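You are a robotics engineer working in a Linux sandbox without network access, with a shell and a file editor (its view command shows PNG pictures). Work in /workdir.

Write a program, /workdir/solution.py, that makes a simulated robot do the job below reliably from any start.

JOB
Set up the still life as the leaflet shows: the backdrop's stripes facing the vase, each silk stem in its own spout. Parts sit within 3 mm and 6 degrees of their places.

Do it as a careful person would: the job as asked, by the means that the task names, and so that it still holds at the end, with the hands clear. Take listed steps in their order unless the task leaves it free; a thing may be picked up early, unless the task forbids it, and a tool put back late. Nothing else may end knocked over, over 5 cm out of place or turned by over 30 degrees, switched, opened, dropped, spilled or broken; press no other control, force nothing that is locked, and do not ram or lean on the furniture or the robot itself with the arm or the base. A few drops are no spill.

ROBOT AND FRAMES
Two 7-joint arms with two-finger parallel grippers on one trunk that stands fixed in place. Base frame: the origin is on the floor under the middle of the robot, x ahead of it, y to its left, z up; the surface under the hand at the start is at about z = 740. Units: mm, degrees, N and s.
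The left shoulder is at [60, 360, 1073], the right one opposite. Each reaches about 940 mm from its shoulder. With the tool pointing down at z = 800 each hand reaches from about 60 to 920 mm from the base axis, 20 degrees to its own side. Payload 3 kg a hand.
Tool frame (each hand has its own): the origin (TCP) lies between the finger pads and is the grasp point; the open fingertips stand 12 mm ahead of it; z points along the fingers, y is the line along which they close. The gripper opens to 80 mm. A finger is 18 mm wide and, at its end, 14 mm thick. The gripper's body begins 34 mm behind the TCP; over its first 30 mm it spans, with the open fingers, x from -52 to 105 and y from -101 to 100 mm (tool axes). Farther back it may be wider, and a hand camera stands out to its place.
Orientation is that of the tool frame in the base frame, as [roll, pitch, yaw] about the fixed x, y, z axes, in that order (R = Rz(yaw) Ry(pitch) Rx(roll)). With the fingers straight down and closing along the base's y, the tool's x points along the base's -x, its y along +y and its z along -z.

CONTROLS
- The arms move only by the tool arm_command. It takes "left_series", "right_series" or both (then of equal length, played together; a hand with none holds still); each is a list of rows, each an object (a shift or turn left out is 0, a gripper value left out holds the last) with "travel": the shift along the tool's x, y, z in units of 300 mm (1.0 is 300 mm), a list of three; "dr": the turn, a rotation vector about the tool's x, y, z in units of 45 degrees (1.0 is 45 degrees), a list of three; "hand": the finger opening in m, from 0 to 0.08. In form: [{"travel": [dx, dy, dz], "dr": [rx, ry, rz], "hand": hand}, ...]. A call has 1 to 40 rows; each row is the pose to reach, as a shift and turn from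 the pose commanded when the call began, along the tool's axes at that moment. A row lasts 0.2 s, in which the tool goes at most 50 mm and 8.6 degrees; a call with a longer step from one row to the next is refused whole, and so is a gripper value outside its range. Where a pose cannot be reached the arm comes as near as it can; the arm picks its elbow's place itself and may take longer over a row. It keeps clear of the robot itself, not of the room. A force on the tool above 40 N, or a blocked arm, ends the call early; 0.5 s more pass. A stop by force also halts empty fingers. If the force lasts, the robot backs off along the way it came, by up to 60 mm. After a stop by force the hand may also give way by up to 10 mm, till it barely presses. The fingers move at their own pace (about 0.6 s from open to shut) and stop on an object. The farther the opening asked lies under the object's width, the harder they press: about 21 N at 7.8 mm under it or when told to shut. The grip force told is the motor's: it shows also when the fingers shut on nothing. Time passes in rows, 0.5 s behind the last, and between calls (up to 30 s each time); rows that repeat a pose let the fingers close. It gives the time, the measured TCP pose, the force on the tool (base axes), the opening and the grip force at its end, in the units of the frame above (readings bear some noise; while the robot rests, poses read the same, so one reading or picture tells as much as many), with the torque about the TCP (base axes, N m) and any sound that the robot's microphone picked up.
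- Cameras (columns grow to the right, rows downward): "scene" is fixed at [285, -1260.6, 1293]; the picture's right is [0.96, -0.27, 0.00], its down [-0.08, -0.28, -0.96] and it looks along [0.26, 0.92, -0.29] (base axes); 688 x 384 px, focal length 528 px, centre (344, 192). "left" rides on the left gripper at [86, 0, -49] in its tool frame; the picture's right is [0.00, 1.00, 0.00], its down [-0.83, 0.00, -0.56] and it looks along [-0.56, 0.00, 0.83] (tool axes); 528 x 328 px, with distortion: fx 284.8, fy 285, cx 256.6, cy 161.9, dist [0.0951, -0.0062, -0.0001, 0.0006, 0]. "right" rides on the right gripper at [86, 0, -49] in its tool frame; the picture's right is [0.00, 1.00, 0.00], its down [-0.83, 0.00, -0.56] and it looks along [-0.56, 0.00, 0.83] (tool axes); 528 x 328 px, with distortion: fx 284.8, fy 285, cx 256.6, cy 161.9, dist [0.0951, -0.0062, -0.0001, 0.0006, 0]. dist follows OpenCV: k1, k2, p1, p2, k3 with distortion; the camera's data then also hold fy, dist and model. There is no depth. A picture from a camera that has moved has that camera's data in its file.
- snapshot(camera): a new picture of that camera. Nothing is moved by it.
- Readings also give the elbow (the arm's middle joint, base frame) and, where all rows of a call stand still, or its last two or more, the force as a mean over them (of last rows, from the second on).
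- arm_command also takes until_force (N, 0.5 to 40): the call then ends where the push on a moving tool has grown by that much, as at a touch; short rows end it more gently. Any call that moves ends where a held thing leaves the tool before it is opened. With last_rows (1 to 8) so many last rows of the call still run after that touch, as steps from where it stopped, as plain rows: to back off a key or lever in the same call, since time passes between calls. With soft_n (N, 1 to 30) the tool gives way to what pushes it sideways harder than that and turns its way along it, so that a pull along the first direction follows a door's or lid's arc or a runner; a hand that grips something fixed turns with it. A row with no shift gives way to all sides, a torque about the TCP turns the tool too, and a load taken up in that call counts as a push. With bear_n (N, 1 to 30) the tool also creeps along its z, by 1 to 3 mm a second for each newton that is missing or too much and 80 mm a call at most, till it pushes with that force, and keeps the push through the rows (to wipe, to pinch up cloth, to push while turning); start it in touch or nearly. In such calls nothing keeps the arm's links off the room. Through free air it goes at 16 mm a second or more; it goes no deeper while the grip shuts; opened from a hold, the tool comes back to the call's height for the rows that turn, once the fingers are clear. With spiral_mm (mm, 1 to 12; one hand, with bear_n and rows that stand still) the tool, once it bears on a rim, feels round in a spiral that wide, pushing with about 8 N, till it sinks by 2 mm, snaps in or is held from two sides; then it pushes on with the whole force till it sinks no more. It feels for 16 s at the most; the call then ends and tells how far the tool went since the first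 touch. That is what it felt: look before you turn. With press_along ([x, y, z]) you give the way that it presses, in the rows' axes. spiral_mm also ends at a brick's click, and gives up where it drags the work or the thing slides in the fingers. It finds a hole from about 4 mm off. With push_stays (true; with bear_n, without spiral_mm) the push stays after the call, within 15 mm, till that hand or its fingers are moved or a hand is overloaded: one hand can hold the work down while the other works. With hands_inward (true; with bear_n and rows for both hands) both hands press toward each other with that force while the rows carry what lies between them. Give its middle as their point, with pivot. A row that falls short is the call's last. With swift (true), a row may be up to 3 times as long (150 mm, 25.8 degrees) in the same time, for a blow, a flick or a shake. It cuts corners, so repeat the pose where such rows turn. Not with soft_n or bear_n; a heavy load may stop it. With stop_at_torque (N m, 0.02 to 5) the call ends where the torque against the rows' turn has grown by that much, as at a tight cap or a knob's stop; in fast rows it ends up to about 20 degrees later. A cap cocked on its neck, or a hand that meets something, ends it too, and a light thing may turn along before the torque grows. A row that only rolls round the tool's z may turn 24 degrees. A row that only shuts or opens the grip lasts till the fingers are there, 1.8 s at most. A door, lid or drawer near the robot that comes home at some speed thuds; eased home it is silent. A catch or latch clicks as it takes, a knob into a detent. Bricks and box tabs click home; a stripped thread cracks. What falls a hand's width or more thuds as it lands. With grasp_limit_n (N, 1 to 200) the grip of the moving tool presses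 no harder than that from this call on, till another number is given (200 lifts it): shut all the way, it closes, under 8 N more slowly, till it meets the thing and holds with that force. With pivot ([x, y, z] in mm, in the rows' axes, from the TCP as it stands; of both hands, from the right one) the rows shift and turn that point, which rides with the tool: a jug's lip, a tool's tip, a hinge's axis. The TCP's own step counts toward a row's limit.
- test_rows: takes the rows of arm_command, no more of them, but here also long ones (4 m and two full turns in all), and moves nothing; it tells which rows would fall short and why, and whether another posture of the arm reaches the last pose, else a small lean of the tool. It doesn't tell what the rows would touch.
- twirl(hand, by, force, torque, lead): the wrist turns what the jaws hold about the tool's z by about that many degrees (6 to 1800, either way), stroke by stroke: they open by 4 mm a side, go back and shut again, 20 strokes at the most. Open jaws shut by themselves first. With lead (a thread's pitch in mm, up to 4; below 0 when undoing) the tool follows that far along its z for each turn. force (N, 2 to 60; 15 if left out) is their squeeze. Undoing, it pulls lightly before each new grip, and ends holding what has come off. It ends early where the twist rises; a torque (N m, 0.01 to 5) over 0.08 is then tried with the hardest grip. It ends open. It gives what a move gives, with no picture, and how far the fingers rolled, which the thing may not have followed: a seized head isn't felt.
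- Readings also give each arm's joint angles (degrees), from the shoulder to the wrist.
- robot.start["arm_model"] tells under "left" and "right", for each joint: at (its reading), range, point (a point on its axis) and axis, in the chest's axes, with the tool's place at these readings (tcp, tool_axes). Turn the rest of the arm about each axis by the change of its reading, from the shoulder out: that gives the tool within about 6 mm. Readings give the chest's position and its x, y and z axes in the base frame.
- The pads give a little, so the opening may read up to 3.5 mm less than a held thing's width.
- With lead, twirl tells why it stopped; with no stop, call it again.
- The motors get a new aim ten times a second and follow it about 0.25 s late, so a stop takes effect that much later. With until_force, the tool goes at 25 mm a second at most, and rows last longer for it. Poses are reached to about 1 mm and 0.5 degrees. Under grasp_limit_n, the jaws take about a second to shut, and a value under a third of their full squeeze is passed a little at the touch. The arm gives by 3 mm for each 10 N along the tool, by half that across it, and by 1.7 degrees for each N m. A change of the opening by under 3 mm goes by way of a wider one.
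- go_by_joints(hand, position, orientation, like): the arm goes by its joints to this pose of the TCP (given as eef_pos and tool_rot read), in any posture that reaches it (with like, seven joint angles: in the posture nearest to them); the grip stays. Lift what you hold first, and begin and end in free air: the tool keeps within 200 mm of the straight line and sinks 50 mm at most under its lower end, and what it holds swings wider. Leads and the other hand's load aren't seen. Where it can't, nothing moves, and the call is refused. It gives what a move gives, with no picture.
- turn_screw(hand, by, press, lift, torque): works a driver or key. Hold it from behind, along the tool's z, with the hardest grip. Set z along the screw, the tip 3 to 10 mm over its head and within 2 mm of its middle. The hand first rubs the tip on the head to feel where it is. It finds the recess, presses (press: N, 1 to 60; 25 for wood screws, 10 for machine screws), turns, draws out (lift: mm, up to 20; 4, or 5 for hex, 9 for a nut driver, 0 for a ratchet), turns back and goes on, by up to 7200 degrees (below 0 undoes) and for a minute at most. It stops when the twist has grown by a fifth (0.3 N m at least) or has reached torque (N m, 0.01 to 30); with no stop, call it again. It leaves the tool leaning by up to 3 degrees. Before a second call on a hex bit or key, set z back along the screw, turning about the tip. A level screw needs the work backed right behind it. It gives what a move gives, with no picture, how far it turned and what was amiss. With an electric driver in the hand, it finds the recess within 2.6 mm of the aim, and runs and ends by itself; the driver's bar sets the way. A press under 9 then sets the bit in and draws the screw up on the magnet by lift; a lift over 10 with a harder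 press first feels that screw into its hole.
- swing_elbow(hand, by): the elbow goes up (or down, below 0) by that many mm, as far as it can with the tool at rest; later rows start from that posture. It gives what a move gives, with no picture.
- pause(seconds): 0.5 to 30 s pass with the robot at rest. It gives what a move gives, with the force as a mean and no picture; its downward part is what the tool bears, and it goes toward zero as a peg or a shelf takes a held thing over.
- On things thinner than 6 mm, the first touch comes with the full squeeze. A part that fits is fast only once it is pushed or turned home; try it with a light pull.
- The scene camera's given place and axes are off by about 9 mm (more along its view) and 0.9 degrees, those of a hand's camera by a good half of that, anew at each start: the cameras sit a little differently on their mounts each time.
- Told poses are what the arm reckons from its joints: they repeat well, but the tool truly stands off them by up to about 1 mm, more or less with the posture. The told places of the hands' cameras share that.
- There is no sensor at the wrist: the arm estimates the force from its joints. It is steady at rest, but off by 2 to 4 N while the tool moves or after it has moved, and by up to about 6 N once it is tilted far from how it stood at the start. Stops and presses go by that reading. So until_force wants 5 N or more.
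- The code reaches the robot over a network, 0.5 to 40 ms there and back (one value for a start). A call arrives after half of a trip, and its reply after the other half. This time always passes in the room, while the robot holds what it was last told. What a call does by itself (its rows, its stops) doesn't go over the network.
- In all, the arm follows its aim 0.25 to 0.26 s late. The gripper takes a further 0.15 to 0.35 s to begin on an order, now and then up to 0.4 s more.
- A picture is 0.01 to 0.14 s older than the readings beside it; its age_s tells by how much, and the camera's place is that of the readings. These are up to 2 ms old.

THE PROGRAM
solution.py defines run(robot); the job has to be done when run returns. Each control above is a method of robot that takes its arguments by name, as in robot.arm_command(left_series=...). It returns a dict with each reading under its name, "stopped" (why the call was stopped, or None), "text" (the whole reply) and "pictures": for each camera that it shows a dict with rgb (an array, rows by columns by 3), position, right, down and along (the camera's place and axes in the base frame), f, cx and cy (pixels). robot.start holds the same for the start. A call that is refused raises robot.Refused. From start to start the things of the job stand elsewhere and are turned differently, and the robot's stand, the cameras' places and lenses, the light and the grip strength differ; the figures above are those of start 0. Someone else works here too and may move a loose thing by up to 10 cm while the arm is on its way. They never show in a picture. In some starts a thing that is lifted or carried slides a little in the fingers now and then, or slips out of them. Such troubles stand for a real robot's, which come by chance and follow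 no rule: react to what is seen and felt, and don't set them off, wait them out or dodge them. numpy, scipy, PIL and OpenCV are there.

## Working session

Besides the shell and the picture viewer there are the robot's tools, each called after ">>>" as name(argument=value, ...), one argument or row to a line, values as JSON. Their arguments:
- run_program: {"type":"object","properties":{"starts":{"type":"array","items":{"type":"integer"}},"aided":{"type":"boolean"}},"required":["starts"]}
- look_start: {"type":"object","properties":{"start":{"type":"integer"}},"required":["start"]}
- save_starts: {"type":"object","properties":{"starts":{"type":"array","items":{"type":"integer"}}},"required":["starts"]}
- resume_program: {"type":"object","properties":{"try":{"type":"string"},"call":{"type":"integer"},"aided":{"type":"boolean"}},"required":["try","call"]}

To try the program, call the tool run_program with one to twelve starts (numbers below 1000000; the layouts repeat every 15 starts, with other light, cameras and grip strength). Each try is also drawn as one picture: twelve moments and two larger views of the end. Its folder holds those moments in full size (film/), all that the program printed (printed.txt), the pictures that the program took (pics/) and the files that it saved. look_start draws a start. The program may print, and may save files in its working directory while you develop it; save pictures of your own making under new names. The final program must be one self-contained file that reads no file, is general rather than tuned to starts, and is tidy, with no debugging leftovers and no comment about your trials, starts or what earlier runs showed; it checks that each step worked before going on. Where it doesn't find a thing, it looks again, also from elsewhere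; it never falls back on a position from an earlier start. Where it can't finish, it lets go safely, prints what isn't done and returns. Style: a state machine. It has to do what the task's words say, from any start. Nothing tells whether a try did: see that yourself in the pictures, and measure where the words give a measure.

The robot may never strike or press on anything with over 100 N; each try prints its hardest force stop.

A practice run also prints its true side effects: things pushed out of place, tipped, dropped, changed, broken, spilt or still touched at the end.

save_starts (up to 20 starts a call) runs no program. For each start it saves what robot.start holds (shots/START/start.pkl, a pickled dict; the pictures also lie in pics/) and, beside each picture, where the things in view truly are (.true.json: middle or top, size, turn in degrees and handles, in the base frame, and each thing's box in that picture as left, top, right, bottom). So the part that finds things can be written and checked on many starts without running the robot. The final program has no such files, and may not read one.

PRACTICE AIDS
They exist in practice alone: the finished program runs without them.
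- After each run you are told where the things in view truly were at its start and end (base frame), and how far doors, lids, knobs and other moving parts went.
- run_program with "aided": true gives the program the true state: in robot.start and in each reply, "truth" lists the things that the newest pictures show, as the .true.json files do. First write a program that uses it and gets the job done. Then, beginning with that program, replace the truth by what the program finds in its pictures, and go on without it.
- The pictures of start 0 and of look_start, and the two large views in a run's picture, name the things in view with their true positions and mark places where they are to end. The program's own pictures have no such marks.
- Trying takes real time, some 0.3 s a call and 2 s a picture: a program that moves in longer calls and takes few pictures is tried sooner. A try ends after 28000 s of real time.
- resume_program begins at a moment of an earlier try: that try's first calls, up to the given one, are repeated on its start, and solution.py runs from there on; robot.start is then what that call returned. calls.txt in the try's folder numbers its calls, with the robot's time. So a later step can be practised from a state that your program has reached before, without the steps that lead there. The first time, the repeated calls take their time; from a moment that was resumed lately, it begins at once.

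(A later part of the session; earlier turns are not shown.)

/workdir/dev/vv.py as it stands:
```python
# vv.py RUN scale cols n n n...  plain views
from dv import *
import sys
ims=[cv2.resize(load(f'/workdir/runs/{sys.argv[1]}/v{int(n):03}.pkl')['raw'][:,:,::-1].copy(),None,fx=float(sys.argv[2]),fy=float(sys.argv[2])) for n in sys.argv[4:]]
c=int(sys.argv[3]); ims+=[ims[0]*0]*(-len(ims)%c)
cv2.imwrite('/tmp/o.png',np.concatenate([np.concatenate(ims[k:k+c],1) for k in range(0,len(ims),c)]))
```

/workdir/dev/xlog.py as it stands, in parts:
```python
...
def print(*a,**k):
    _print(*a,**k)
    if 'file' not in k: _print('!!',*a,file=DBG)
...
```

```bash
cd /workdir/dev; cat src/h_job.py; cat xlog.py; cat build.sh lg
```

```text
# ---------------------------------------------------------------- the job

class Job(Planner):
    """The state machine. Each state is a method that does one step, checks it and returns the next state."""

    MOST_MOVES, MOST_SEARCHES, MOST_TROUBLES = 14, 9, 40

    def __init__(self, robot):
        super().__init__(robot)
        self.robot = robot
        self.calibrated, self.reviewed, self.amiss = [], False, None
        self.move, self.holding, self.way_back = None, False, []
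        self.views, self.hints = [], []
        self.moves = self.searches = self.troubles = self.entries = 0

    def run(self):
        state = self.survey
        while state:
            try:
                state = state()
            except (Trouble, self.robot.Refused) as why:
                print(f"{state.__name__}: {why}")
                self.troubles += 1
                state = self.recover if self.troubles < self.MOST_TROUBLES else self.finish

    # ------------------------------------------------ finding and choosing

    def survey(self):
        if self.stage is None:
            self.find_stage()
        for arm in self.arms.values():
            if arm.name not in self.calibrated:
                self.views += self.calibrate(arm)
                self.calibrated.append(arm.name)
        return self.search

    def search(self):
        """Looks for the parts whose places are unknown: where there is a hint of one, else all over the table."""
        missing = [name for name in PARTS if name not in self.places]
        self.searches += 1
        if self.hints:
            spot = self.hints.pop(0)
            self.views += self.look_round(self.nearest_arm(spot), spot[None], 300, count=3)
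            self.identify(missing, self.views)
        else:
            self.searching = True
            views = self.overview(20 * (self.searches > 1))
            self.views = self.views[-20:] + views
            self.identify(missing, self.views)
            if any(name not in self.places for name in STEMS):
                self.hints = green_spots(views, self.stage, self.places)
        return self.choose

    def choose(self):
        """Takes the leaflet's next step, or what has to be done to make way for it."""
        missing = [name for name in PARTS if name not in self.places]
        if missing and self.searches < self.MOST_SEARCHES:
            return self.search
        self.searching, self.views, self.hints, self.move = False, [], [], None
        name = next((name for name in PARTS if not self.is_seated(name)), None)
        if name is None:
            return self.finish if self.reviewed else self.review
        self.moves += 1
        if name in missing or self.moves > self.MOST_MOVES:
            return self.finish
        self.move = self.next_move(name)
        return self.inspect_part

    def inspect_part(self):
        """Measures the part from close by and plans again for the place found."""
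        name, arm = self.move.name, self.move.arm
        self.views = self.inspect(name, arm)
        if not self.views:
            return self.lose(name)
        if self.is_seated(name) and name != self.amiss:
            return self.choose
        move = self.plan(name, self.move.to_seat, [arm])
        if move is None or self.move.to_seat and any(self.plan(other, False) for other in self.in_the_way(name)):
            return self.choose
        self.move = move
        return self.fetch

    def lose(self, name, hint=None):
        """Forgets where a part is, and begins to search round that place."""
        print(f"the {name} is not where it should be")
        for arm in self.arms.values():
            self.park(arm)
        T = self.places.pop(name, None)
        spot = hint if T is None else apply(T, PARTS[name].middle)
        self.move, self.amiss, self.views, self.searches, self.searching = None, None, [], 0, True
        self.hints = [np.r_[spot[:2], STAGE_HEIGHT + 10]]
        return self.search

    # ------------------------------------------------ taking and carrying

    def fetch(self):
        """Brings the hand before the part and has a last look at it."""
        move, arm = self.move, self.move.arm
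        self.park(self.other(arm))
        arm.grip(move.grip.opening)
        self.travel(arm, move.posture, move.pick_path(move.start)[0])
        view, shape = self.clear_of_stems([self.look(arm)], move.name)[0], self.shape_of(move.name)
        told = view.T
        seen = refit(move.part, move.start, self.views + [view], 1.5, shape)
        met = [] if seen is None else edges_met(shape or move.part.shape, seen, view)
        if sum(met) < 5 + 0.25 * len(met):
            return self.lose(move.name)
        seen = told @ inv(view.T) @ seen
        if isinstance(move.part, Leaf):
            seen = min((seen @ twin for twin in move.part.twins), key=lambda T: gap(T, move.start)[1])
        move.start = self.places[move.name] = seen
        return self.grasp

    def travel(self, arm, posture, T):
        """Goes to a pose; a load stays low and over the board."""
        bounds = apply(self.stage, [(-150, -330, 0), (120, 330, 230)]) if self.holding else None
        route = arm.route(posture, self.space(arm), bounds)
        if route is None:
            raise Trouble(f"the {arm.name} arm finds no free way")
        arm.travel(route, T)

    def grasp(self):
        move, arm, grip = self.move, self.move.arm, self.move.grip
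        at = move.start @ move.hold
        self.tried[move.name].append(at)
        self.reviewed = False
        shifts = np.linspace(-2, 2, 9)
        outside = self.space(without=move.name).hand_room([at @ pose(s * Y) for s in shifts], finger_balls(grip.opening))
        aside = pose(shifts[np.argmax(np.minimum(outside, 3.3 - abs(shifts)) - 0.1 * abs(shifts))] * Y)
        _, ready, at, lifted = (T @ aside for T in move.pick_path(move.start))
        self.way_back = [ready]
        arm.slide(ready, ready @ pose(15 * Z), speed=80, hold=2)
        if arm.slide(arm.aiming_at(at), speed=25, hold=2, until_force=7):
            if gap(arm.T, at)[0] > 3:
                raise Trouble(f"the hand meets something on its way to the {move.name}")
            arm.slide(arm.T @ pose(-0.8 * Z), speed=10)
        if not grip.width[0] < arm.grip(grip.squeeze) < grip.width[1]:
            raise Trouble(f"the fingers read {arm.opening} mm on the {move.name}")
        move.hold, self.holding, self.entries = inv(self.places.pop(move.name)) @ arm.T @ inv(aside), True, 0
        arm.load = move.part.balls_at(inv(move.hold))
        move.taken_at, move.reckoned, self.way_back = at, move.hold, [lifted]
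        if move.to_seat and move.part.has_play and len(self.tried[move.name]) % 3:
            seat = self.nearest_seat(move.held)
            if gap(seat, move.held)[0] < 6 and self.has_room(seat):
                move.goal = seat
                return self.leave
        if grip is move.part.pusher:
            return self.push
        self.carry_along(lifted, speed=50)
        move.lifted_posture, self.way_back = arm.q, []
        return self.carry

    def push(self):
        """Shoves the part along the table, as far as it will go."""
        move, arm = self.move, self.move.arm
        arm.slide(shifted(arm.aim, move.lift), speed=25, until_force=7)
        arm.slide(shifted(arm.aim, -3 * unit(move.lift)), speed=15)
        return self.leave_aside

    def still_held(self):
        return self.move.grip.width[0] < self.move.arm.opening < self.move.grip.width[1]

    def carry_along(self, *poses, **options):
        stopped = self.move.arm.slide(*poses, **options)
        if stopped or not self.still_held():
            raise Trouble(f"the {self.move.name} does not come along: {stopped}")

    def carry(self):
        move, arm = self.move, self.move.arm
        self.park(self.other(arm))
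        move.to_seat = move.to_seat and self.aim_at_goal(move)
        if not move.to_seat and not self.aim_at_goal(move):
            move.goal, move.posture = move.taken_at @ inv(move.hold), move.lifted_posture
        self.travel(arm, move.posture, move.place_path(move.goal)[0])
        if not self.still_held():
            raise Trouble(f"the {move.name} has slipped out")
        return self.align if move.to_seat else self.lay_down

    def lay_down(self):
        move, arm = self.move, self.move.arm
        arrival, over, at, _ = move.place_path(move.goal)
        self.way_back = [arrival]
        if arm.slide(over, at, speed=25, hold=2, until_force=6):
            arm.slide(shifted(arm.T, 0.7 * Z), speed=10)
        return self.leave_aside

    def leave_aside(self):
        name, arm = self.move.name, self.move.arm
        self.release()
        self.places[name] = PARTS[name].settled(self.places[name])
        return self.choose if self.inspect(name, arm) else self.lose(name)

    def release(self):
        move, arm = self.move, self.move.arm
        self.places[move.name], self.holding, arm.load = move.held, False, NOTHING
        self.way_back = [arm.T @ pose(-50 * Z)]
        for opening in arm.opening + np.sign(move.grip.opening - arm.opening) * np.array(move.part.easing):
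            arm.grip(opening)
        arm.grip(move.grip.opening)
        if arm.slide(*self.way_back, speed=50):
            raise Trouble(f"the hand does not come clear of the {move.name}")
        self.way_back = []

    # ------------------------------------------------ seating

    def agree(self, name, views, loose=0.0):
        """Corrects the views so that all show the stage, or for a stem the lid, at one place; returns those that do."""
        base, shape, T = ("lid", PARTS["lid"].shape, self.base_of(name)) if name in STEMS else ("stage", STAGE, self.stage)
        loose, views = loose * (name in STEMS), self.clear_of_stems(views, name)
        T, _ = fit(shape, T, views, (loose, loose, 0, 0, 0, loose), wobble=1.2)
        views = [view for view in views if edges_met(shape, T, view).sum() > 35]
        if not views:
            raise Trouble(f"the {base} is not to be seen at its place")
        if loose:
            self.places[base] = T
        return views

    def measure_hold(self, views):
        move = self.move
        T = refit(move.part, move.held, views, 3, wobble=0)
        if T is None or len(views) < 2:
            raise Trouble(f"the {move.name} is not to be made out in the hand")
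        T = min((T @ twin for twin in move.part.twins), key=lambda T: gap(T, move.held)[1])
        move.hold = inv(move.part.believed(T, move.arm.T @ inv(move.reckoned))) @ move.arm.T
        move.arm.load = move.part.balls_at(inv(move.hold))
        move.goal = self.nearest_seat(move.goal)

    def nearest_seat(self, T):
        seats = self.goals(self.move.name, True)[0]
        if not len(seats):
            raise Trouble(f"the {self.move.part.base} has left its place")
        return min(seats, key=lambda seat: gap(seat, T)[1])

    def has_room(self, T):
        """Whether the hand fits in with the part at T."""
        return np.isfinite(crowding(self.space(), (T @ self.move.hold)[None], self.move.grip)[0])

    def align(self):
        """The other hand's camera watches from two sides while the part is brought in line over its seat."""
        move, arm, watcher = self.move, self.move.arm, self.other(self.move.arm)
        path = move.place_path(move.goal)
        postures = arm.trace(arm.q, [arm.T, *path])
        sweep = np.concatenate([arm.body(q) for q in ([arm.q] if postures is None else postures)])
        arm.settle()
        first = self.watch_seat(watcher, move.name, move.goal, Space(self.space().blocks, sweep))
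        first = self.agree(move.name, first + [self.look(arm)], 1.0)
        self.measure_hold(first)
        first_tool = arm.T
        if not self.has_room(move.goal):
            move.to_seat = False
            return self.carry
        self.way_back = [path[0]]
        for _ in range(4):
            self.carry_along(arm.aiming_at(move.place_path(move.goal)[1]), speed=20, hold=3, until_force=7)
            carried = [view.carried(arm.T @ inv(first_tool)) for view in first]
            self.measure_hold(self.agree(move.name, [self.look(watcher), self.look(arm)]) + carried[:1])
            distance, turned = gap(move.held, move.goal @ move.part.entry[0])
            if distance < 1.6 and turned < 1.5:
                return self.insert
        raise Trouble(f"the {move.name} does not come in line")

    def insert(self):
        """Leads the part in step by step; where it catches, it is drawn back and tried a little to the side."""
        move, arm, part = self.move, self.move.arm, self.move.part
        self.way_back = [move.goal @ part.entry[0] @ move.hold] + self.way_back
        for start, end in zip(part.entry, part.entry[1:]):
            goal = move.goal
            for nudge in [None, *part.nudges]:
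                move.goal = goal if nudge is None else goal @ pose(nudge)
                before, after = (arm.aiming_at(move.goal @ step @ move.hold) for step in (start, end))
                if nudge is not None:
                    self.carry_along(before, speed=15, hold=2)
                stopped = arm.slide(before, after, speed=9, hold=2, until_force=part.push)
                if not self.still_held():
                    raise Trouble(f"the {move.name} has slipped out")
                if not stopped or end is part.entry[-1] and gap(arm.T, after)[0] < part.slack:
                    break
            else:
                raise Trouble(f"the {move.name} does not go in")
        move.goal = move.held
        return self.leave

    def leave(self):
        """Brings the part, which is in its seat, to the pose in which it will stay, and lets go."""
        move, arm = self.move, self.move.arm
        arm.slide(arm.aiming_at(move.part.resting(move.goal) @ move.hold), speed=12, hold=2, until_force=move.part.push)
        self.release()
        return self.check

    def verify(self, name, views):
        """Measures a part in its seat, with more pictures while there is doubt; tells whether it is to be seen there."""
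        part, seen = PARTS[name], False
        for arm in [None, *self.arms.values()]:
            if arm:
                self.park(self.other(arm))
                views = views + self.watch_seat(arm, name, self.places[name])
            T = refit(part, self.places[name], self.agree(name, views), 2, part.sunk_shape, 0.7 * part.is_leaf)
            if T is not None:
                self.places[name], seen = T, True
                if self.is_seated(name):
                    break
        self.amiss = None if self.is_seated(name) else name
        return seen

    def check(self):
        """Looks whether the part has stayed in its seat."""
        move = self.move
        views = [self.look(move.arm)]
        self.park(move.arm)
        if not self.verify(move.name, views + self.watch_seat(self.other(move.arm), move.name, move.goal)):
            return self.lose(move.name)
        if self.is_seated(move.name):
            self.moves = self.searches = 0
            self.leeway[move.name] *= 1.4
        else:
            self.leeway[move.name] *= 1.12
        return self.choose

    def review(self):
        """A last look at the whole from either side; what has left its seat is taken up again."""
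        self.reviewed, views = True, []
        for arm in self.arms.values():
            self.park(self.other(arm))
            views += self.watch(arm, apply(self.stage, lattice((-22, -70, 70), (-22, 70, 210), 70)), 270, 15, 70)
        for name in ["backdrop", "lid", *STEMS]:
            if not self.verify(name, views):
                return self.lose(name)
            if not self.is_seated(name):
                break
        return self.choose

    # ------------------------------------------------ when something has gone wrong, and the end

    def recover(self):
        """Draws back, and goes on from what the fingers and the pictures tell."""
        if len(self.calibrated) < 2:
            return self.survey
        move, way_back, self.way_back = self.move, self.way_back, []
        if move is None:
            return self.choose
        arm = move.arm
        lost = self.holding and not self.still_held()
        if lost:
            self.holding, arm.load = False, NOTHING
        if way_back and not self.holding:
            arm.grip(move.grip.opening)
        if way_back:
            arm.slide(*way_back, speed=30)
        if lost:
            return self.lose(move.name, apply(move.held, move.part.middle))
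        if self.holding:
            self.entries += 1
            self.failures[move.name, arm.name] += move.to_seat and self.entries == 3
            move.to_seat &= self.entries < 3
            return self.carry if self.entries < 8 else self.finish
        return self.choose

    def let_go(self):
        """Lowers the part till it rests on something, and leaves it there."""
        arm = self.move.arm
        for _ in range(4):
            if arm.slide(shifted(arm.aim, -100 * Z), speed=25, until_force=6):
                break
        self.release()

    def finish(self):
        for arm in self.arms.values():
            try:
                if self.holding:
                    self.let_go()
                self.park(arm)
            except (Trouble, self.robot.Refused) as why:
                print(why)
        undone = [name for name in PARTS if self.stage is None or not self.is_seated(name)]
        print("Not in place: " + ", ".join(undone) if undone else "The still life is set up.")


def run(robot):
    Job(robot).run()


import pickle,time,os,traceback
np.set_printoptions(suppress=True,precision=2,linewidth=200)
_T0=time.time(); FITS=[]; TRUTH={}; JOB=[None]; NAMES={id(STAGE):'stage',id(LEAFLET):'leaflet'}; NV=[0]
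for _n,_p in PARTS.items(): NAMES[id(_p.sunk_shape)]=_n+"_seated"; NAMES[id(getattr(_p,"mouth",0))]="mouth"; NAMES[id(_p.shape)]=_n
def _d(*a): print('  .',*a,file=DBG); DBG.flush()
DBG=open('debug.txt','w')
_print=print
def print(*a,**k):
    _print(*a,**k)
    if 'file' not in k: _print('!!',*a,file=DBG)
def _rel(T):
    j=JOB[0]; T=T if j.stage is None else inv(j.stage)@T
    return f'{T[:3,3].round(1)} z{T[:3,2].round(3)} y{T[:3,1].round(2)}'
def slim(v):
    d=dict(v.__dict__); d['channels']={}; d['raw']=v.raw.astype(np.uint8); d['open_to']=v.open_to.astype(np.float16); return d
_look=Arm.look
def _l(self,*a):
    v=_look(self,*a); v.hand=self.name; v.tool=self.T; v.n=NV[0]; NV[0]+=1
    pickle.dump(slim(v),open(f'v{v.n:03}.pkl','wb'))
    s=v.T[:3,2]; _d(f'view {v.n} {self.name} az{np.degrees(np.arctan2(s[1],s[0])):.0f} el{-np.degrees(np.arcsin(s[2])):.0f} eye',(v.eye-(0 if JOB[0].stage is None else JOB[0].stage[:3,3])).round())
    return v
Arm.look=_l
_fit=fit
def fit(shape,T,views,spread,*a,**k):
    before=[v.T for v in views]; r=_fit(shape,T,views,spread,*a,**k); nm=NAMES.get(id(shape),'rod')
    FITS.append(dict(name=nm,T0=T,T=r[0],share=r[1],views=[v.n for v in views],before=before,after=[v.T for v in views],white=[v.white for v in views],state=STATE[0]))
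    if STATE[0] not in('survey','search'):
        _d(f'fit#{len(FITS)-1} {nm} v{[v.n for v in views]} sh{r[1]:.2f} met{[int(edges_met(shape,r[0],v).sum()) for v in views]} d{(inv(T)@r[0])[:3,3].round(1)} r{rotvec(inv(T)@r[0]).round(1)}',_rel(r[0]))
    return r
STATE=['']; CALLS=[0]; LAST=[0]
STEP=['']; AIDED=[False]; LOGGED={}
FULL=dict(backdrop='striped backdrop',vase='flat vase',lid='five spout lid',sprig='silk leaf sprig',fern='silk fern',rose='silk rose',daisy='silk daisy',poppy='silk poppy')
def note_truth(r):
    j=JOB[0]
    for t in r.get('truth') or []:
        TRUTH[t['name']]=t; AIDED[0]=True; n=t['name']; o=LOGGED.setdefault(n,t)
        if j.move and FULL[j.move.name]==n and STATE[0] not in('inspect_part','fetch','check'): LOGGED[n]=t
        elif j.stage is not None and (norm(np.subtract(o['centre'],t['centre']))>1.2 or n in('silk fern','silk leaf sprig') and abs(o['yaw']-t['yaw'])>2):
            _d('MOVED',n,(np.array(o['centre'])-j.stage[:3,3]).round(1),o['yaw'],'->',(np.array(t['centre'])-j.stage[:3,3]).round(1),t['yaw'],t.get('tilt')); LOGGED[n]=t
class Spy:
    def __init__(s,r): s.r=r; s.Refused=r.Refused; s.start=r.start
    def __getattr__(s,n):
        f=getattr(s.r,n)
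        def g(**k):
            CALLS[0]+=1; time_cpu=min(30,time.process_time()-LAST[0])
            try: r=f(**k)
            except s.Refused as e: _d('REFUSED',n,str(e)[:150]); raise
            LAST[0]=time.process_time()
            note_truth(r)
            j=JOB[0]; m=j.move
            if n=='arm_command' and m and AIDED[0] and (m.part.is_leaf and STATE[0] in('grasp','leave') or m.name=='backdrop' and STATE[0]=='leave'):
                note_truth(s.r.snapshot(camera='scene')); CALLS[0]+=1; t=TRUTH.get(FULL[m.name]); j.readings.update({k_:v for k_,v in r.items() if k_!='pictures'})
                H=m.held; y=H[:3,1]*np.sign(H[1,1])
                if t: STEP[0]=f"T{(np.array(t['centre'])-j.stage[:3,3]).round(1)} yaw{t['yaw']:.0f} B{(apply(H,m.part.middle)-j.stage[:3,3]).round(1)} yaw{np.degrees(np.arctan2(-y[1],-y[0])):.0f}"
            if n=='arm_command':
                h='left' if 'left_series' in k else 'right'
                _d(f'#{CALLS[0]} cmd {h} rows{len(k[h+"_series"])} op{r[h+"_opening"]} F{r[h+"_contact_force"]}',STEP[0],(r.get('stopped') or '').replace('the force on the tool changed by as much as was asked','TOUCH').split(';')[0][:110],r.get('sound') or ''); STEP[0]=''
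            elif n=='go_by_joints':
                a=JOB[0].arms[k['hand']]; q0,t0=a.q,a.readings['time']; a.note(r); extra=r['time']-t0-(time_cpu)-.7-abs(a.q-q0).max()/43; err=abs(a.q-k['like']).max()
                if len(a.load) or err>6 or extra>1.5 or r.get('stopped') or r.get('sound'):
                    _d(f'#{CALLS[0]} swing {k["hand"]} to',apply(inv(JOB[0].stage)@a.T,a.load[:,:3].mean(0)).round() if len(a.load) else '',f'err{err:.0f} extra{extra:+.1f}','DETOUR' if extra>1.0 or err>10 else '',f'op{a.opening}',r.get('stopped') or '',r.get('sound') or '')
            elif r.get('stopped') or r.get('sound'): _d(f'#{CALLS[0]}',n,r.get('stopped'),r.get('sound'))
            return r
        return g
def _wrap(n):
    f=getattr(Job,n)
    def g(self):
        STATE[0]=n; m=self.move
        _print(f'{n} #{CALLS[0]} t{self.readings["time"]:.0f} r{time.time()-_T0:.0f} cpu{time.process_time():.0f}',f'{m.name} {m.arm.name} {"seat" if m.to_seat else "ASIDE"} c{m.cost:.0f} o{m.grip.opening} hold{m.hold[:3,3].round(1)} z{m.hold[:3,2].round(2)}' if m and n in('inspect_part','fetch','carry','insert') else '',file=DBG)
        if n=='choose':
            for k,T in self.places.items():
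                if SEEN.get(k) is not T and (k not in SEEN or gap(SEEN[k],T)[0]>1): _d('place',k,_rel(T),'SEATED' if self.is_seated(k) else '',np.round(PARTS[k].misfit(T,self.seat_of(k)),1) if self.seat_of(k) is not None else '')
                if SEEN.get(k) is not T and (k not in SEEN or gap(SEEN[k],T)[0]>1):
                    for nm,t in TRUTH.items():
                        if k in nm and not any(w in nm for w in ('holder','rack')) and not (k=='vase' and 'lid' in nm): _d('   true',nm,(np.array(t['centre'])-self.stage[:3,3]).round(1),t.get('yaw'),t.get('tilt'))
                SEEN[k]=T
        if n in('choose','finish'): pickle.dump(dict(fits=FITS,stage=self.stage,leaflet=self.leaflet,places=self.places),open('fits.pkl','wb'))
        if n=='choose': pickle.dump(dict(stage=self.stage,leaflet=self.leaflet,places=self.places,tried=self.tried,leeway=self.leeway,arms={h:(a.mount,a.white,a.home,a.aim) for h,a in self.arms.items()},model=self.robot.start['arm_model']),open(f'state{CALLS[0]:03}.pkl','wb'))
        return f(self)
    g.__name__=n; setattr(Job,n,g)
SEEN={}
for _n in 'survey search choose inspect_part fetch grasp push carry lay_down leave_aside align insert leave check review recover finish'.split(): _wrap(_n)
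def run(robot):
    st=None
    if os.path.exists('/workdir/dev/resume.txt') and 'arm_model' not in robot.start:
        st=pickle.load(open(open('/workdir/dev/resume.txt').read().strip(),'rb')); robot.start['arm_model']=st['model']
    j=JOB[0]=Job(Spy(robot))
    if st:
        j.stage,j.leaflet,j.places,j.tried=st['stage'],st['leaflet'],st['places'],st['tried']; j.calibrated=list(HANDS); j.leeway=st.get('leeway',j.leeway)
        for h,a in j.arms.items(): a.mount,a.white,a.home,a.aim=st['arms'][h]
        j.survey=j.choose
    try: j.run()
    except Exception: print(traceback.format_exc())
    pickle.dump(dict(fits=FITS,stage=j.stage,leaflet=j.leaflet,places=j.places),open('fits.pkl','wb'))
    _print('stage',j.stage[:3,3],'calls',CALLS[0],'real',round(time.time()-_T0))
#!/bin/bash
# build.sh [extra file]: concatenates the sources into solution.py
cd /workdir/dev; if [ -n "$1" ]; then cat src/[a-y]_*.py "$@" > ../solution.py; else cat src/*.py > ../solution.py; fi; python3 -m py_compile ../solution.py; wc -l ../solution.py
#!/bin/bash
# lg RUN from-pattern lines [width]
awk -v p="$2" '$0~p{f=1} f' /workdir/runs/*$1/debug.txt | grep -v 'fit#.* rod ' | sed 's/  */ /g; s/\[ /[/g; s/ \]/]/g; s/stopped in row/STOP row/; s/the force on the tool changed by as much as was asked.*//' | head -$3 | cut -c1-${4:-130}
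```

```bash
cd /workdir/dev; grep -n '^[a-z]' /workdir/runs/031_start272/debug.txt | awk '{print $1,$2,$6,$7,$8,$9,$10,$11,$12,$13,$14,$15}' | grep -n -i 'daisy' | head -20; ./lg 031_start272 'choose #2[5-9]' 110 170
```

```text
46:274:inspect_part #306 daisy left seat c246 o11 hold[-8.5 0. 75.1] z[ 0.94
48:280:inspect_part #313 daisy right ASIDE c56 o11 hold[ -7. 0. 113.] z[1.
49:285:fetch #322 daisy right ASIDE c56 o11 hold[ -7. 0. 113.] z[1.
51:295:carry #331 daisy right ASIDE c56 o11 hold[ -7.6 -0.1 113.2] z[1.
55:314:inspect_part #346 daisy left seat c98 o11 hold[-4.9 0. 51.9] z[ 0.98
56:319:fetch #354 daisy left seat c99 o11 hold[-4.9 0. 51.9] z[ 0.98
58:329:carry #362 daisy left seat c99 o11 hold[-5. 0.2 51.9] z[ 0.99
61:350:carry #376 daisy left seat c99 o11 hold[-5. 0.2 51.9] z[ 0.99
64:363:carry #387 daisy left seat c99 o11 hold[-5. 0.2 51.9] z[ 0.99
67:375:carry #398 daisy left ASIDE c99 o11 hold[-5. 0.2 51.9] z[ 0.99
71:405:inspect_part #414 daisy right seat c91 o11 hold[-1.9 0. 51.7] z[ 0.94
72:410:fetch #422 daisy right seat c88 o11 hold[-1.9 0. 51.7] z[ 0.94
76:425:inspect_part #430 daisy right seat c92 o11 hold[-1.9 0. 51.7] z[ 0.94
77:430:fetch #436 daisy right seat c83 o11 hold[-1.9 0. 51.7] z[ 0.94
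82:450:inspect_part #466 daisy right seat c91 o11 hold[-4.7 0. 52.7] z[ 0.94
83:455:fetch #472 daisy right seat c134 o11 hold[-4.9 0. 72.9] z[ 0.98
87:472:inspect_part #480 daisy right seat c91 o11 hold[-4.7 0. 59.7] z[ 0.94
88:477:fetch #486 daisy right seat c135 o11 hold[-4.9 0. 65.9] z[ 0.98
92:494:inspect_part #494 daisy right seat c97 o11 hold[-7. 0. 53.6] z[ 0.94
93:499:fetch #500 daisy right seat c99 o11 hold[-7. 0. 53.6] z[ 0.94
choose #258 t389 r491 cpu33 
 . place lid [-20.8 0.8 81.4] z[-0. 0. 1.] y[-0.01 1. -0.] SEATED [1. 0.3]
 . true five spout lid [-21.3 0.6 103.1] 90.0 0
inspect_part #258 t389 r492 cpu34 rose left seat c91 o11 hold[-4.9 0. 72.9] z[0.98 0. -0.17]
 . view 65 left az-50 el40 eye [-259. 101. 118.]
 . view 66 left az-124 el75 eye [-136. 31. 181.]
 . fit#68 rose v[65, 66] sh1.00 met[106, 106] d[-0.6 -0. -0.7] r[0. -0.1 -0.] [-130.3 32.6 -13.7] z[-0.57 -0.81 0.14] y[0.81 -0.58 0.]
 . fit#69 rose v[65, 66] sh1.00 met[106, 106] d[0. 0. 0.7] r[0. -0. -0.] [-130.3 32.6 -13.8] z[-0.57 -0.81 0.14] y[0.81 -0.58 0.]
fetch #264 t398 r500 cpu35 rose left seat c89 o11 hold[-4.9 0. 65.9] z[0.98 0. -0.17]
 . #265 cmd left rows5 op11.1 F[2.0, 0.0, -1.0] 
 . view 67 left az-125 el58 eye [-122. 48. 107.]
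 . fit#70 rose v[65, 66, 67] sh0.98 met[106, 106, 98] d[-0.1 0. -0.1] r[0.1 -0.1 -0.] [-130.2 32.7 -13.7] z[-0.58 -0.8 0.14] y[0.81 -0.58 0.]
 . fit#71 rose v[65, 66, 67] sh0.99 met[106, 106, 102] d[-0.5 -0. 0.6] r[0. -0.1 -0.] [-130.1 32.8 -13.2] z[-0.58 -0.8 0.14] y[0.81 -0.58 0.]
grasp #268 t403 r507 cpu35 
 . #269 cmd left rows4 op11.1 F[-0.3, -2.3, -0.2] 
 . #270 cmd left rows9 op11.1 F[1.2, -1.0, -0.6] 
 . #271 cmd left rows5 op3.6 F[0.9, -0.6, -0.4] 
 . #272 cmd left rows6 op3.6 F[0.7, -2.4, -0.8] 
carry #272 t411 r517 cpu35 rose left seat c89 o11 hold[-5.4 -0.2 66.2] z[0.98 -0. -0.17]
 . #273 swing left to [-167. -17. 122.] err0 extra+0.1 op3.6 
 . #274 swing left to [-122. 30. 131.] err2 extra+0.3 op3.6 
 . #275 swing left to [-95. 27. 182.] err2 extra+0.5 op3.9 
 . #276 swing left to [-99. 9. 234.] err1 extra+0.2 op3.9 
 . #277 swing left to [-20. 1. 220.] err0 extra+0.1 op3.9 
align #277 t419 r530 cpu35 
 . view 68 right az70 el10 eye [-106. -231. 185.]
 . view 69 right az30 el10 eye [-282. -148. 195.]
 . view 70 left az-5 el-24 eye [-94. 7. 147.]
 . fit#72 lid v[68, 69, 70] sh0.80 met[117, 171, 0] d[-0.2 -0.3 0.] r[-0. -0. -0.5] [-21.1 0.6 80.5] z[0. 0. 1.] y[-0. 1. -0.]
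 . fit#73 rose v[68, 69] sh0.56 met[35, 43] d[-0.9 -0. -1.3] r[-0.9 2.4 0.] [-21.8 0.3 155.4] z[0.04 0.02 1.] y[0.09 1. -0.02]
 . fit#74 rose v[68, 69] sh0.59 met[35, 43] d[-0.1 -0.3 0.9] r[-0.5 0.2 0.] [-21.9 -0. 155.5] z[0.05 0.02 1.] y[0.09 1. -0.03]
 . #287 cmd left rows10 op3.9 F[0.1, -0.5, 0.3] 
 . view 71 right az30 el10 eye [-282. -148. 195.]
 . view 72 left az-7 el-26 eye [-94. 8. 121.]
 . fit#75 lid v[71, 72] sh0.83 met[168, 55] d[-0. -0. 0.] r[-0. -0. 0.] [-21.1 0.6 80.5] z[0. 0. 1.] y[-0. 1. -0.]
 . fit#76 rose v[71, 72, 68] sh0.76 met[46, 51, 44] d[-0.2 0.7 0.] r[1.7 0.7 -0.] [-22. 1.5 131.8] z[0.01 -0.04 1.] y[0.1 0.99 0.03]
 . fit#77 rose v[71, 72, 68] sh0.76 met[46, 51, 44] d[-0. 0. 0.7] r[0.1 -0. -0.] [-22. 1.6 131.8] z[0.01 -0.04 1.] y[0.1 0.99 0.03]
 . #290 cmd left rows5 op3.9 F[1.3, -1.7, -0.5] 
 . view 73 right az30 el10 eye [-282. -148. 195.]
 . view 74 left az-6 el-27 eye [-93. 8. 119.]
 . fit#78 lid v[73, 74] sh0.81 met[163, 54] d[-0. 0. 0.] r[-0. -0. 0.] [-21.1 0.6 80.5] z[0. 0. 1.] y[-0. 1. -0.]
 . fit#79 rose v[73, 74, 68] sh0.75 met[46, 50, 44] d[0. 0. 0.] r[0. -0. -0.] [-20.6 0.8 131.7] z[-0. -0. 1.] y[0.11 0.99 0.]
 . fit#80 rose v[73, 74, 68] sh0.76 met[46, 52, 44] d[-0. -0. 0.7] r[-0. 0. -0.] [-20.6 0.7 131.7] z[-0. -0. 1.] y[0.11 0.99 0.]
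insert #292 t436 r556 cpu37 rose left seat c89 o11 hold[-8. -0.2 67.] z[0.99 -0. -0.12]
 . #293 cmd left rows22 op3.9 F[0.5, -2.7, 3.0] 
leave #293 t441 r563 cpu37 
 . #294 cmd left rows3 op3.9 F[0.5, -2.7, 0.9] 
 . #295 cmd left rows5 op10.8 F[0.3, -2.6, 0.4] 
 . #296 cmd left rows5 op10.8 F[-0.1, -1.2, 0.4] 
check #296 t446 r567 cpu37 
 . view 75 left az-6 el-27 eye [-142. 11. 92.]
 . view 76 right az40 el10 eye [-176. -130. 178.]
 . view 77 right az-10 el9 eye [-220. 33. 182.]
 . fit#81 lid v[75, 76, 77] sh0.75 met[128, 146, 161] d[-0. -0. 0.] r[-0. -0. 0.] [-21.1 0.6 80.5] z[0. 0. 1.] y[-0. 1. -0.]
 . fit#82 rose_seated v[75, 76, 77] sh0.82 met[65, 37, 69] d[-0.8 0.2 -0.9] r[-1.4 -0.2 -0.] [-21.7 0.8 97.8] z[-0. 0.03 1.] y[0.1 0.99 -0.03]
choose #306 t463 r581 cpu38 
 . place rose [-21.7 0.8 97.8] z[-0. 0.03 1.] y[0.1 0.99 -0.03] SEATED [0.7 1.7]
 . true silk rose [-23.3 2.6 166.1] -7.0 2
 . true small rose gouache pot [76.7 726.6 -7.9] -99.0 0
inspect_part #306 t463 r581 cpu38 daisy left seat c246 o11 hold[-8.5 0. 75.1] z[0.94 0. -0.34]
 . view 78 left az-24 el60 eye [-271. 195. 160.]
 . view 79 left az125 el60 eye [-129. 79. 161.]
 . fit#83 daisy v[78, 79] sh0.97 met[128, 135] d[0.2 -0.1 0.5] r[-0. -0.1 0.] [-129.2 199.6 -13.6] z[-0.77 -0.63 0.06] y[0.63 -0.77 -0.]
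 . fit#84 daisy v[78, 79] sh0.97 met[128, 135] d[0.2 -0.1 0.] r[0. 0. -0.] [-129.3 199.6 -13.8] z[-0.77 -0.63 0.06] y[0.63 -0.77 -0.]
choose #313 t475 r593 cpu38 
inspect_part #313 t475 r595 cpu40 daisy right ASIDE c56 o11 hold[-7. 0. 113.] z[1. 0. 0.]
 . view 80 right az125 el40 eye [-94. 35. 116.]
 . view 81 right az-76 el75 eye [-197. 207. 179.]
 . fit#85 daisy v[80, 81] sh0.95 met[122, 120] d[-0.3 0.5 -0.6] r[-0.1 0.1 0.] [-128.5 199.6 -13.5] z[-0.77 -0.63 0.06] y[0.64 -0.77 -0.]
 . fit#86 daisy v[80, 81] sh0.93 met[118, 120] d[0.3 -0.2 0.1] r[0. 0. 0.] [-128.7 199.7 -13.8] z[-0.77 -0.63 0.06] y[0.64 -0.77 -0.]
fetch #322 t493 r615 cpu42 daisy right ASIDE c56 o11 hold[-7. 0. 113.] z[1. 0. 0.]
 . #323 cmd right rows5 op11.4 F[0.9, -0.5, 0.6] 
 . view 82 right az39 el59 eye [-278. 73. 109.]
 . fit#87 daisy v[80, 81, 82] sh0.94 met[121, 120, 130] d[-0.2 -0.1 -0.1] r[0. 0. 0.] [-128.7 199.8 -13.7] z[-0.77 -0.63 0.06] y[0.64 -0.77 -0.]
 . fit#88 daisy v[80, 81, 82] sh0.95 met[119, 120, 130] d[0.1 -0. 1.2] r[-0. -0. 0.] [-128.4 200.1 -13.7] z[-0.77 -0.63 0.06] y[0.64 -0.77 -0.]
grasp #327 t503 r625 cpu42 
 . #328 cmd right rows4 op11.4 F[0.0, 0.3, -0.1] 
 . #329 cmd right rows10 op11.4 F[-1.0, 0.5, -0.2] 
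 . #330 cmd right rows5 op3.9 F[-1.1, 0.4, -0.2] 
 . #331 cmd right rows6 op3.9 F[-0.6, 0.1, -1.8] 
carry #331 t511 r634 cpu42 daisy right ASIDE c56 o11 hold[-7.6 -0.1 113.2] z[1. 0.01 0.]
 . #332 swing right to [-188. 139. 89.] err1 extra+0.1 op3.9 
 . #333 swing right to [-189. 118. 131.] err1 extra-0.0 op3.9 
 . #334 swing right to [-187. 81. 118.] err1 extra+0.1 op3.9 
 . #335 swing right to [-181. 33. 104.] err1 extra+0.0 op3.9 
 . #336 swing right to [-174. -25. 87.] err2 extra-0.0 op3.9 
 . #337 swing right to [-93. -192. 56.] err1 extra+0.1 op3.9 
lay_down #337 t520 r647 cpu43 
 . #338 cmd right rows14 op3.9 F[0.4, 0.8, -0.9] 
leave_aside #338 t524 r652 cpu43 
 . #339 cmd right rows5 op10.8 F[0.7, 0.8, -0.5] 
 . #340 cmd right rows5 op10.8 F[-0.2, 0.1, -0.9] 
 . view 83 right az-126 el60 eye [-49. -97. 167.]
 . view 84 right az25 el60 eye [-192. -224. 168.]
 . fit#89 daisy v[83, 84] sh0.97 met[132, 132] d[1.3 0.8 -1.2] r[-0.8 0.4 -0.] [-152.9 -130.5 -13.3] z[0.71 -0.69 0.15] y[0.68 0.73 0.1]
 . fit#90 daisy v[83, 84] sh0.97 met[132, 132] d[0.1 -0.1 0.] r[0. -0. -0.] [-152.9 -130.6 -13.4] z[0.71 -0.69 0.15] y[0.68 0.73 0.1]
choose #346 t535 r664 cpu43 
 . place daisy [-152.9 -130.6 -13.4] z[0.71 -0.69 0.15] y[0.68 0.73 0.1] [225.7 94.1]
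 . true silk daisy [-99.3 -182.4 -2.9] 78.0 82
inspect_part #346 t535 r665 cpu44 daisy left seat c98 o11 hold[-4.9 0. 51.9] z[0.98 0. -0.17]
 . view 85 left az25 el60 eye [-191. -216. 166.]
 . view 86 left az-99 el60 eye [-91. -82. 166.]
 . fit#91 daisy v[85, 86] sh1.00 met[136, 136] d[0.1 -0.2 -0.1] r[0.1 0. 0.] [-153. -130.7 -13.4] z[0.71 -0.69 0.15] y[0.68 0.72 0.1]
 . fit#92 daisy v[85, 86] sh1.00 met[136, 136] d[0.1 -0. 0.] r[0. 0. -0.] [-153. -130.7 -13.5] z[0.71 -0.69 0.15] y[0.68 0.72 0.1]
fetch #354 t550 r680 cpu45 daisy left seat c99 o11 hold[-4.9 0. 51.9] z[0.98 0. -0.17]
 . #355 cmd left rows5 op10.8 F[-0.6, 1.3, -1.6] 
 . view 87 left az-44 el58 eye [-177. -108. 106.]
 . fit#93 daisy v[85, 86, 87] sh0.99 met[136, 136, 132] d[-0.3 -0. 0.] r[0. 0. -0.] [-153. -130.8 -13.3] z[0.71 -0.69 0.15] y[0.7 0.72 -0.]
 . fit#94 daisy v[85, 86, 87] sh0.99 met[133, 136, 136] d[-0.7 -0. -0.2] r[0. -0.1 0.] [-153.3 -130.6 -12.6] z[0.71 -0.69 0.15] y[0.7 0.72 -0.]
grasp #358 t556 r685 cpu45 
```

```bash
cd /workdir/dev; ./lg 031_start272 'grasp #358' 50 190; grep -n ' 36[2-9]\| 37[0-2]' /workdir/runs/031_start272/calls.txt | cut -c1-260 | head -14
```

```text
grasp #358 t556 r685 cpu45 
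 . #359 cmd left rows4 op10.8 F[0.0, -1.0, -1.6] 
 . #360 cmd left rows9 op10.8 F[0.1, -0.8, 0.0] 
 . #361 cmd left rows5 op4.2 F[0.4, -1.3, 0.0] 
 . #362 cmd left rows6 op4.2 F[-0.6, -2.3, -1.4] 
carry #362 t563 r692 cpu45 daisy left seat c99 o11 hold[-5. 0.2 51.9] z[0.99 -0.01 -0.17]
 . #363 swing left to [-118. -169. 108.] err1 extra+0.1 op4.2 
 . #364 swing left to [-149. -132. 159.] err1 extra+0.0 op4.2 
 . MOVED silk rose [-23.3 2.6 166.1] -7.0 -> [-21.3 2.6 166.1] -7.0 3
 . #365 swing left to [-133. -42. 169.] err1 extra+0.1 op4.2 
 . MOVED silk rose [-21.3 2.6 166.1] -7.0 -> [-20.3 3.6 166.1] -7.0 4
 . #366 swing left to [-155. 29. 168.] err1 extra+0.4 op4.2 
 . MOVED striped backdrop [57.7 -0.4 125.1] -90.0 -> [87.7 0.6 124.1] -90.0 13
 . MOVED flat vase [-21.3 0.6 44.1] 90.0 -> [-10.3 0.6 59.1] 90.0 9
 . MOVED five spout lid [-21.3 0.6 103.1] 90.0 -> [-1.3 0.6 117.1] 90.0 9
 . MOVED silk rose [-20.3 3.6 166.1] -7.0 -> [10.7 -0.4 178.1] -5.0 13
 . MOVED still life stage [-0.3 -0.4 3.1] -90.0 -> [3.7 -0.4 15.1] -90.0 9
 . #367 swing left to [-21. 60. 235.] err0 extra+0.4 op3.9 
align #367 t573 r710 cpu45 
 . MOVED striped backdrop [87.7 0.6 124.1] -90.0 -> [87.7 -0.4 125.1] -90.0 13
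 . view 88 right az60 el10 eye [-146. -184. 184.]
 . view 89 right az30 el10 eye [-283. -120. 194.]
 . view 90 left az14 el-21 eye [-95. 18. 134.]
 . fit#95 lid v[88, 89, 90] sh0.17 met[21, 34, 0] d[0.1 -0.5 -0.] r[0. 0. 0.2] [-20.9 0.1 80.5] z[0. 0. 1.] y[-0.01 1. -0.]
!! align: the lid is not to be seen at its place
recover #376 t584 r738 cpu47 
carry #376 t584 r738 cpu47 daisy left seat c99 o11 hold[-5. 0.2 51.9] z[0.99 -0.01 -0.17]
 . MOVED still life stage [3.7 -0.4 15.1] -90.0 -> [4.7 -0.4 14.1] -90.0 9
 . #378 swing left to [-22. 59. 235.] err0 extra+0.1 op3.9 
align #378 t590 r751 cpu47 
 . MOVED flat vase [-10.3 0.6 59.1] 90.0 -> [-10.3 1.6 58.1] 90.0 9
 . view 91 right az60 el10 eye [-147. -183. 184.]
 . view 92 right az30 el11 eye [-283. -120. 193.]
 . view 93 left az14 el-21 eye [-95. 17. 134.]
 . fit#96 lid v[91, 92, 93] sh0.19 met[19, 39, 0] d[0.1 -0.6 -0.] r[0. 0. 0.3] [-21. -0.1 80.5] z[0. 0. 1.] y[-0.01 1. -0.]
 . fit#97 daisy v[92] sh0.04 met[2] d[-0.1 0.2 0.] r[0.1 0. 0.] [-22.1 33.1 154.3] z[-0. 0.31 0.95] y[-0.11 0.95 -0.31]
 . fit#98 daisy v[92] sh0.11 met[3] d[-0.2 0.2 1.9] r[0. -0. 0.] [-22.2 33.9 156.1] z[-0. 0.31 0.95] y[-0.11 0.95 -0.31]
!! align: the daisy is not to be made out in the hand
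recover #387 t601 r782 cpu49 
carry #387 t601 r782 cpu49 daisy left seat c99 o11 hold[-5. 0.2 51.9] z[0.99 -0.01 -0.17]
 . MOVED flat vase [-10.3 1.6 58.1] 90.0 -> [-9.3 1.6 57.1] 90.0 8
 . #389 swing left to [-22. 59. 235.] err1 extra+0.1 op3.9 
align #389 t606 r794 cpu49 
 . MOVED silk rose [10.7 -0.4 178.1] -5.0 -> [10.7 0.6 177.1] -5.0 12
 . view 94 right az60 el10 eye [-146. -185. 183.]
 . MOVED still life stage [4.7 -0.4 14.1] -90.0 -> [5.7 0.6 14.1] -90.0 8
 . view 95 right az30 el10 eye [-283. -120. 193.]
 . view 96 left az14 el-21 eye [-95. 17. 134.]
 . fit#99 lid v[94, 95, 96] sh0.18 met[20, 33, 0] d[0.1 -0.5 -0.] r[0. 0. 0.2] [-20.9 -0.6 80.5] z[0. 0. 1.] y[-0.01 1. -0.]
!! align: the lid is not to be seen at its place
237:237 362.8 s pause
238:238 362.9 s snapshot
239:239 362.9 s snapshot
240:240 365.9 s arm_command
241:241 365.9 s snapshot
242:242 366.0 s snapshot
243:243 368.8 s arm_command
244:244 370.0 s arm_command
245:245 371.5 s arm_command
```

```bash
cd /workdir/dev; python3 vv.py 031_start272 1.0 2 87 88 90 93
```

```text
(no output)
```

View /tmp/o.png

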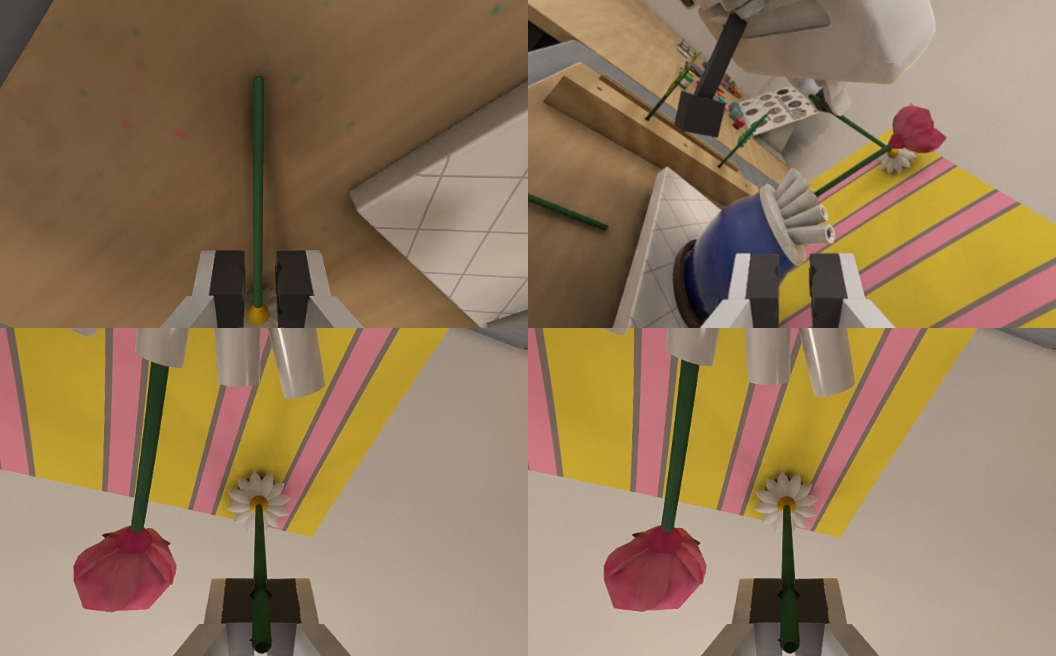

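```bash
cd /workdir/dev; cat > t50.py <<'E'
import re,glob,numpy as np,collections
rows=collections.defaultdict(list)
def vec(s): return np.array(s.split(),float)
for f in sorted(glob.glob('/workdir/runs/0[23]*/debug.txt')):
    last=None
    for l in open(f):
        m=re.match(r'(carry|insert) #(\d+).* (\w+) (left|right) (seat|ASIDE) c\S+ o(\d+) hold\[(.*?)\] z\[(.*?)\]',l)
        if not m: continue
        if m[1]=='carry': 
            if last is None or last[3]!=m[3] or int(m[2])-int(last[2])>60 or True: last=m
        elif last and last[3]==m[3]:
            z0,z1=vec(last[8]),vec(m[8]); h0,h1=vec(last[7]),vec(m[7])
            rows[m[3]].append((round(h0[2]),round(np.degrees(np.arcsin(z1[2])-np.arcsin(z0[2]))),round(h1[2]-h0[2]),round(h0[0]),f.split('/')[-2][:3]+'/'+f.split('/')[-2][9:]))
for k,v in rows.items():
    if k in('vase','lid','backdrop'): 
        print(k,len(v),[x for x in v if abs(x[1])>3 or abs(x[2])>3]); continue
    print(k,len(v))
    for s in sorted(set(x[0]//7 for x in v)):
        w=[x for x in v if x[0]//7==s]; print('  s',s*7,len(w),sorted(x[1] for x in w),[x for x in w if abs(x[1])>6 or abs(x[2])>4])
E
python3 t50.py
```

```text
backdrop 51 []
vase 36 []
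lid 36 []
rose 35
  s 49 6 [-2, -1, 0, 1, 1, 2] []
  s 56 5 [-3, 0, 1, 4, 7] [(58, 7, -3, -9, '031/278')]
  s 63 11 [0, 0, 0, 1, 1, 1, 1, 2, 2, 3, 4] []
  s 70 13 [-1, -1, -1, 0, 0, 1, 1, 1, 1, 2, 2, 2, 3] [(74, 2, 8, -9, '027/244')]
daisy 32
  s 49 3 [0, 0, 1] []
  s 56 11 [-1, -1, -1, 0, 0, 0, 1, 1, 1, 2, 5] [(60, 5, 5, -7, '027/243')]
  s 63 11 [-2, -1, -1, 0, 0, 1, 2, 2, 3, 4, 5] [(67, -2, 5, -9, '031/269')]
  s 70 7 [-1, -1, 1, 1, 1, 1, 2] []
poppy 32
  s 49 6 [-1, 0, 0, 1, 2, 5] []
  s 56 6 [0, 0, 1, 2, 3, 3] []
  s 63 11 [-1, -1, 0, 1, 1, 1, 2, 2, 2, 2, 3] [(66, 2, -5, -5, '027/240')]
  s 70 9 [-2, -1, 0, 0, 0, 1, 1, 2, 2] []
sprig 31
  s 56 5 [0, 1, 1, 1, 1] []
  s 63 26 [-1, -1, -1, 0, 0, 0, 0, 0, 0, 0, 1, 1, 1, 1, 1, 1, 1, 1, 1, 1, 1, 1, 1, 3, 4, 6] [(64, 6, 6, -2, '028/265')]
fern 33
  s 63 33 [-3, -1, -1, -1, -1, -1, -1, -1, 0, 0, 0, 1, 1, 1, 1, 1, 1, 1, 1, 1, 1, 1, 1, 1, 1, 2, 2, 2, 2, 2, 2, 2, 5] [(66, 1, 24, -3, '027/242'), (66, 1, 5, -2, '027/243'), (66, -3, 5, -2, '031/280')]
```

```bash
cd /workdir/dev; grep -n '^!!\|^carry\|^finish' /workdir/runs/031_start269/debug.txt | cut -c1-140
```

```text
58:carry #80 t121 r141 cpu12 vase right ASIDE c37 o12 hold[-0.6  0.6 84.4] z[ 0.    0.01 -1.  ]
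80:!! the rose is not where it should be
112:carry #146 t215 r252 cpu19 rose left ASIDE c124 o11 hold[-7.4  0.1 66.7] z[ 0.98  0.   -0.17]
142:carry #172 t263 r304 cpu21 backdrop left seat c48 o22 hold[ -0.   -0.  227.9] z[ 0.   -0.01 -1.  ]
195:carry #224 t340 r402 cpu27 vase right seat c55 o12 hold[-0.7  0.1 83.6] z[ 0.  0. -1.]
249:carry #276 t414 r505 cpu33 lid right seat c56 o21 hold[  0.6 -45.6  42. ] z[ 0.36  0.22 -0.91]
298:carry #325 t488 r608 cpu38 rose right seat c102 o11 hold[-5.1 -0.1 59.3] z[ 0.99 -0.   -0.17]
301:!! carry: the right arm was stopped on its way: stopped (right hand): the held thing left the tool; the commanded pose is now the measur
303:!! the rose is not where it should be
335:carry #371 t552 r678 cpu41 rose right seat c102 o11 hold[-4.8  0.3 66.1] z[ 0.99 -0.   -0.17]
373:!! align: the rose does not come in line
376:carry #399 t581 r729 cpu44 rose right seat c102 o11 hold[  0.  -15.4  65.9] z[ 0.99  0.   -0.16]
410:!! align: the rose does not come in line
413:carry #424 t609 r776 cpu47 rose right seat c102 o11 hold[  8.6 -59.7  62.1] z[ 0.98  0.02 -0.19]
434:!! align: the rose is not to be made out in the hand
437:carry #443 t631 r815 cpu49 rose right ASIDE c102 o11 hold[ -9.2 -34.5  86.1] z[ 1.    0.01 -0.09]
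453:!! the rose is not where it should be
487:carry #505 t720 r921 cpu53 rose left seat c134 o11 hold[-7.3 -0.2 74.5] z[ 0.94 -0.   -0.34]
538:carry #553 t794 r997 cpu58 daisy left seat c116 o11 hold[-8.9 -0.2 66.6] z[ 0.98  0.   -0.17]
589:carry #599 t869 r1064 cpu62 poppy right seat c98 o11 hold[-7.5 -0.1 66.8] z[ 0.98 -0.   -0.18]
644:carry #657 t951 r1142 cpu68 sprig right seat c134 o11 hold[-1.1 -2.5 65. ] z[ 0.38  0.83 -0.41]
657:!! align: the sprig is not to be made out in the hand
659:carry #670 t969 r1162 cpu70 sprig right seat c134 o11 hold[-1.1 -2.5 65. ] z[ 0.38  0.83 -0.41]
669:!! align: the sprig is not to be made out in the hand
671:carry #682 t987 r1180 cpu72 sprig right seat c134 o11 hold[-1.1 -2.5 65. ] z[ 0.38  0.83 -0.41]
681:!! align: the sprig is not to be made out in the hand
683:carry #694 t1005 r1201 cpu74 sprig right ASIDE c134 o11 hold[-1.1 -2.5 65. ] z[ 0.38  0.83 -0.41]
688:!! carry: the sprig has slipped out
690:!! the sprig is not where it should be
692:!! recover: the right arm was stopped on its way: stopped (right hand): the held thing left the tool; the commanded pose is now the meas
709:!! choose: there is no way to take the sprig
712:!! choose: there is no way to take the sprig
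715:!! choose: there is no way to take the sprig
718:!! choose: there is no way to take the sprig
721:!! choose: there is no way to take the sprig
724:!! choose: there is no way to take the sprig
727:!! choose: there is no way to take the sprig
730:!! choose: there is no way to take the sprig
733:!! choose: there is no way to take the sprig
736:!! choose: there is no way to take the sprig
739:!! choose: there is no way to take the sprig
742:!! choose: there is no way to take the sprig
745:!! choose: there is no way to take the sprig
748:finish #731 t1056 r1248 cpu77 
749:!! Not in place: sprig, fern
```

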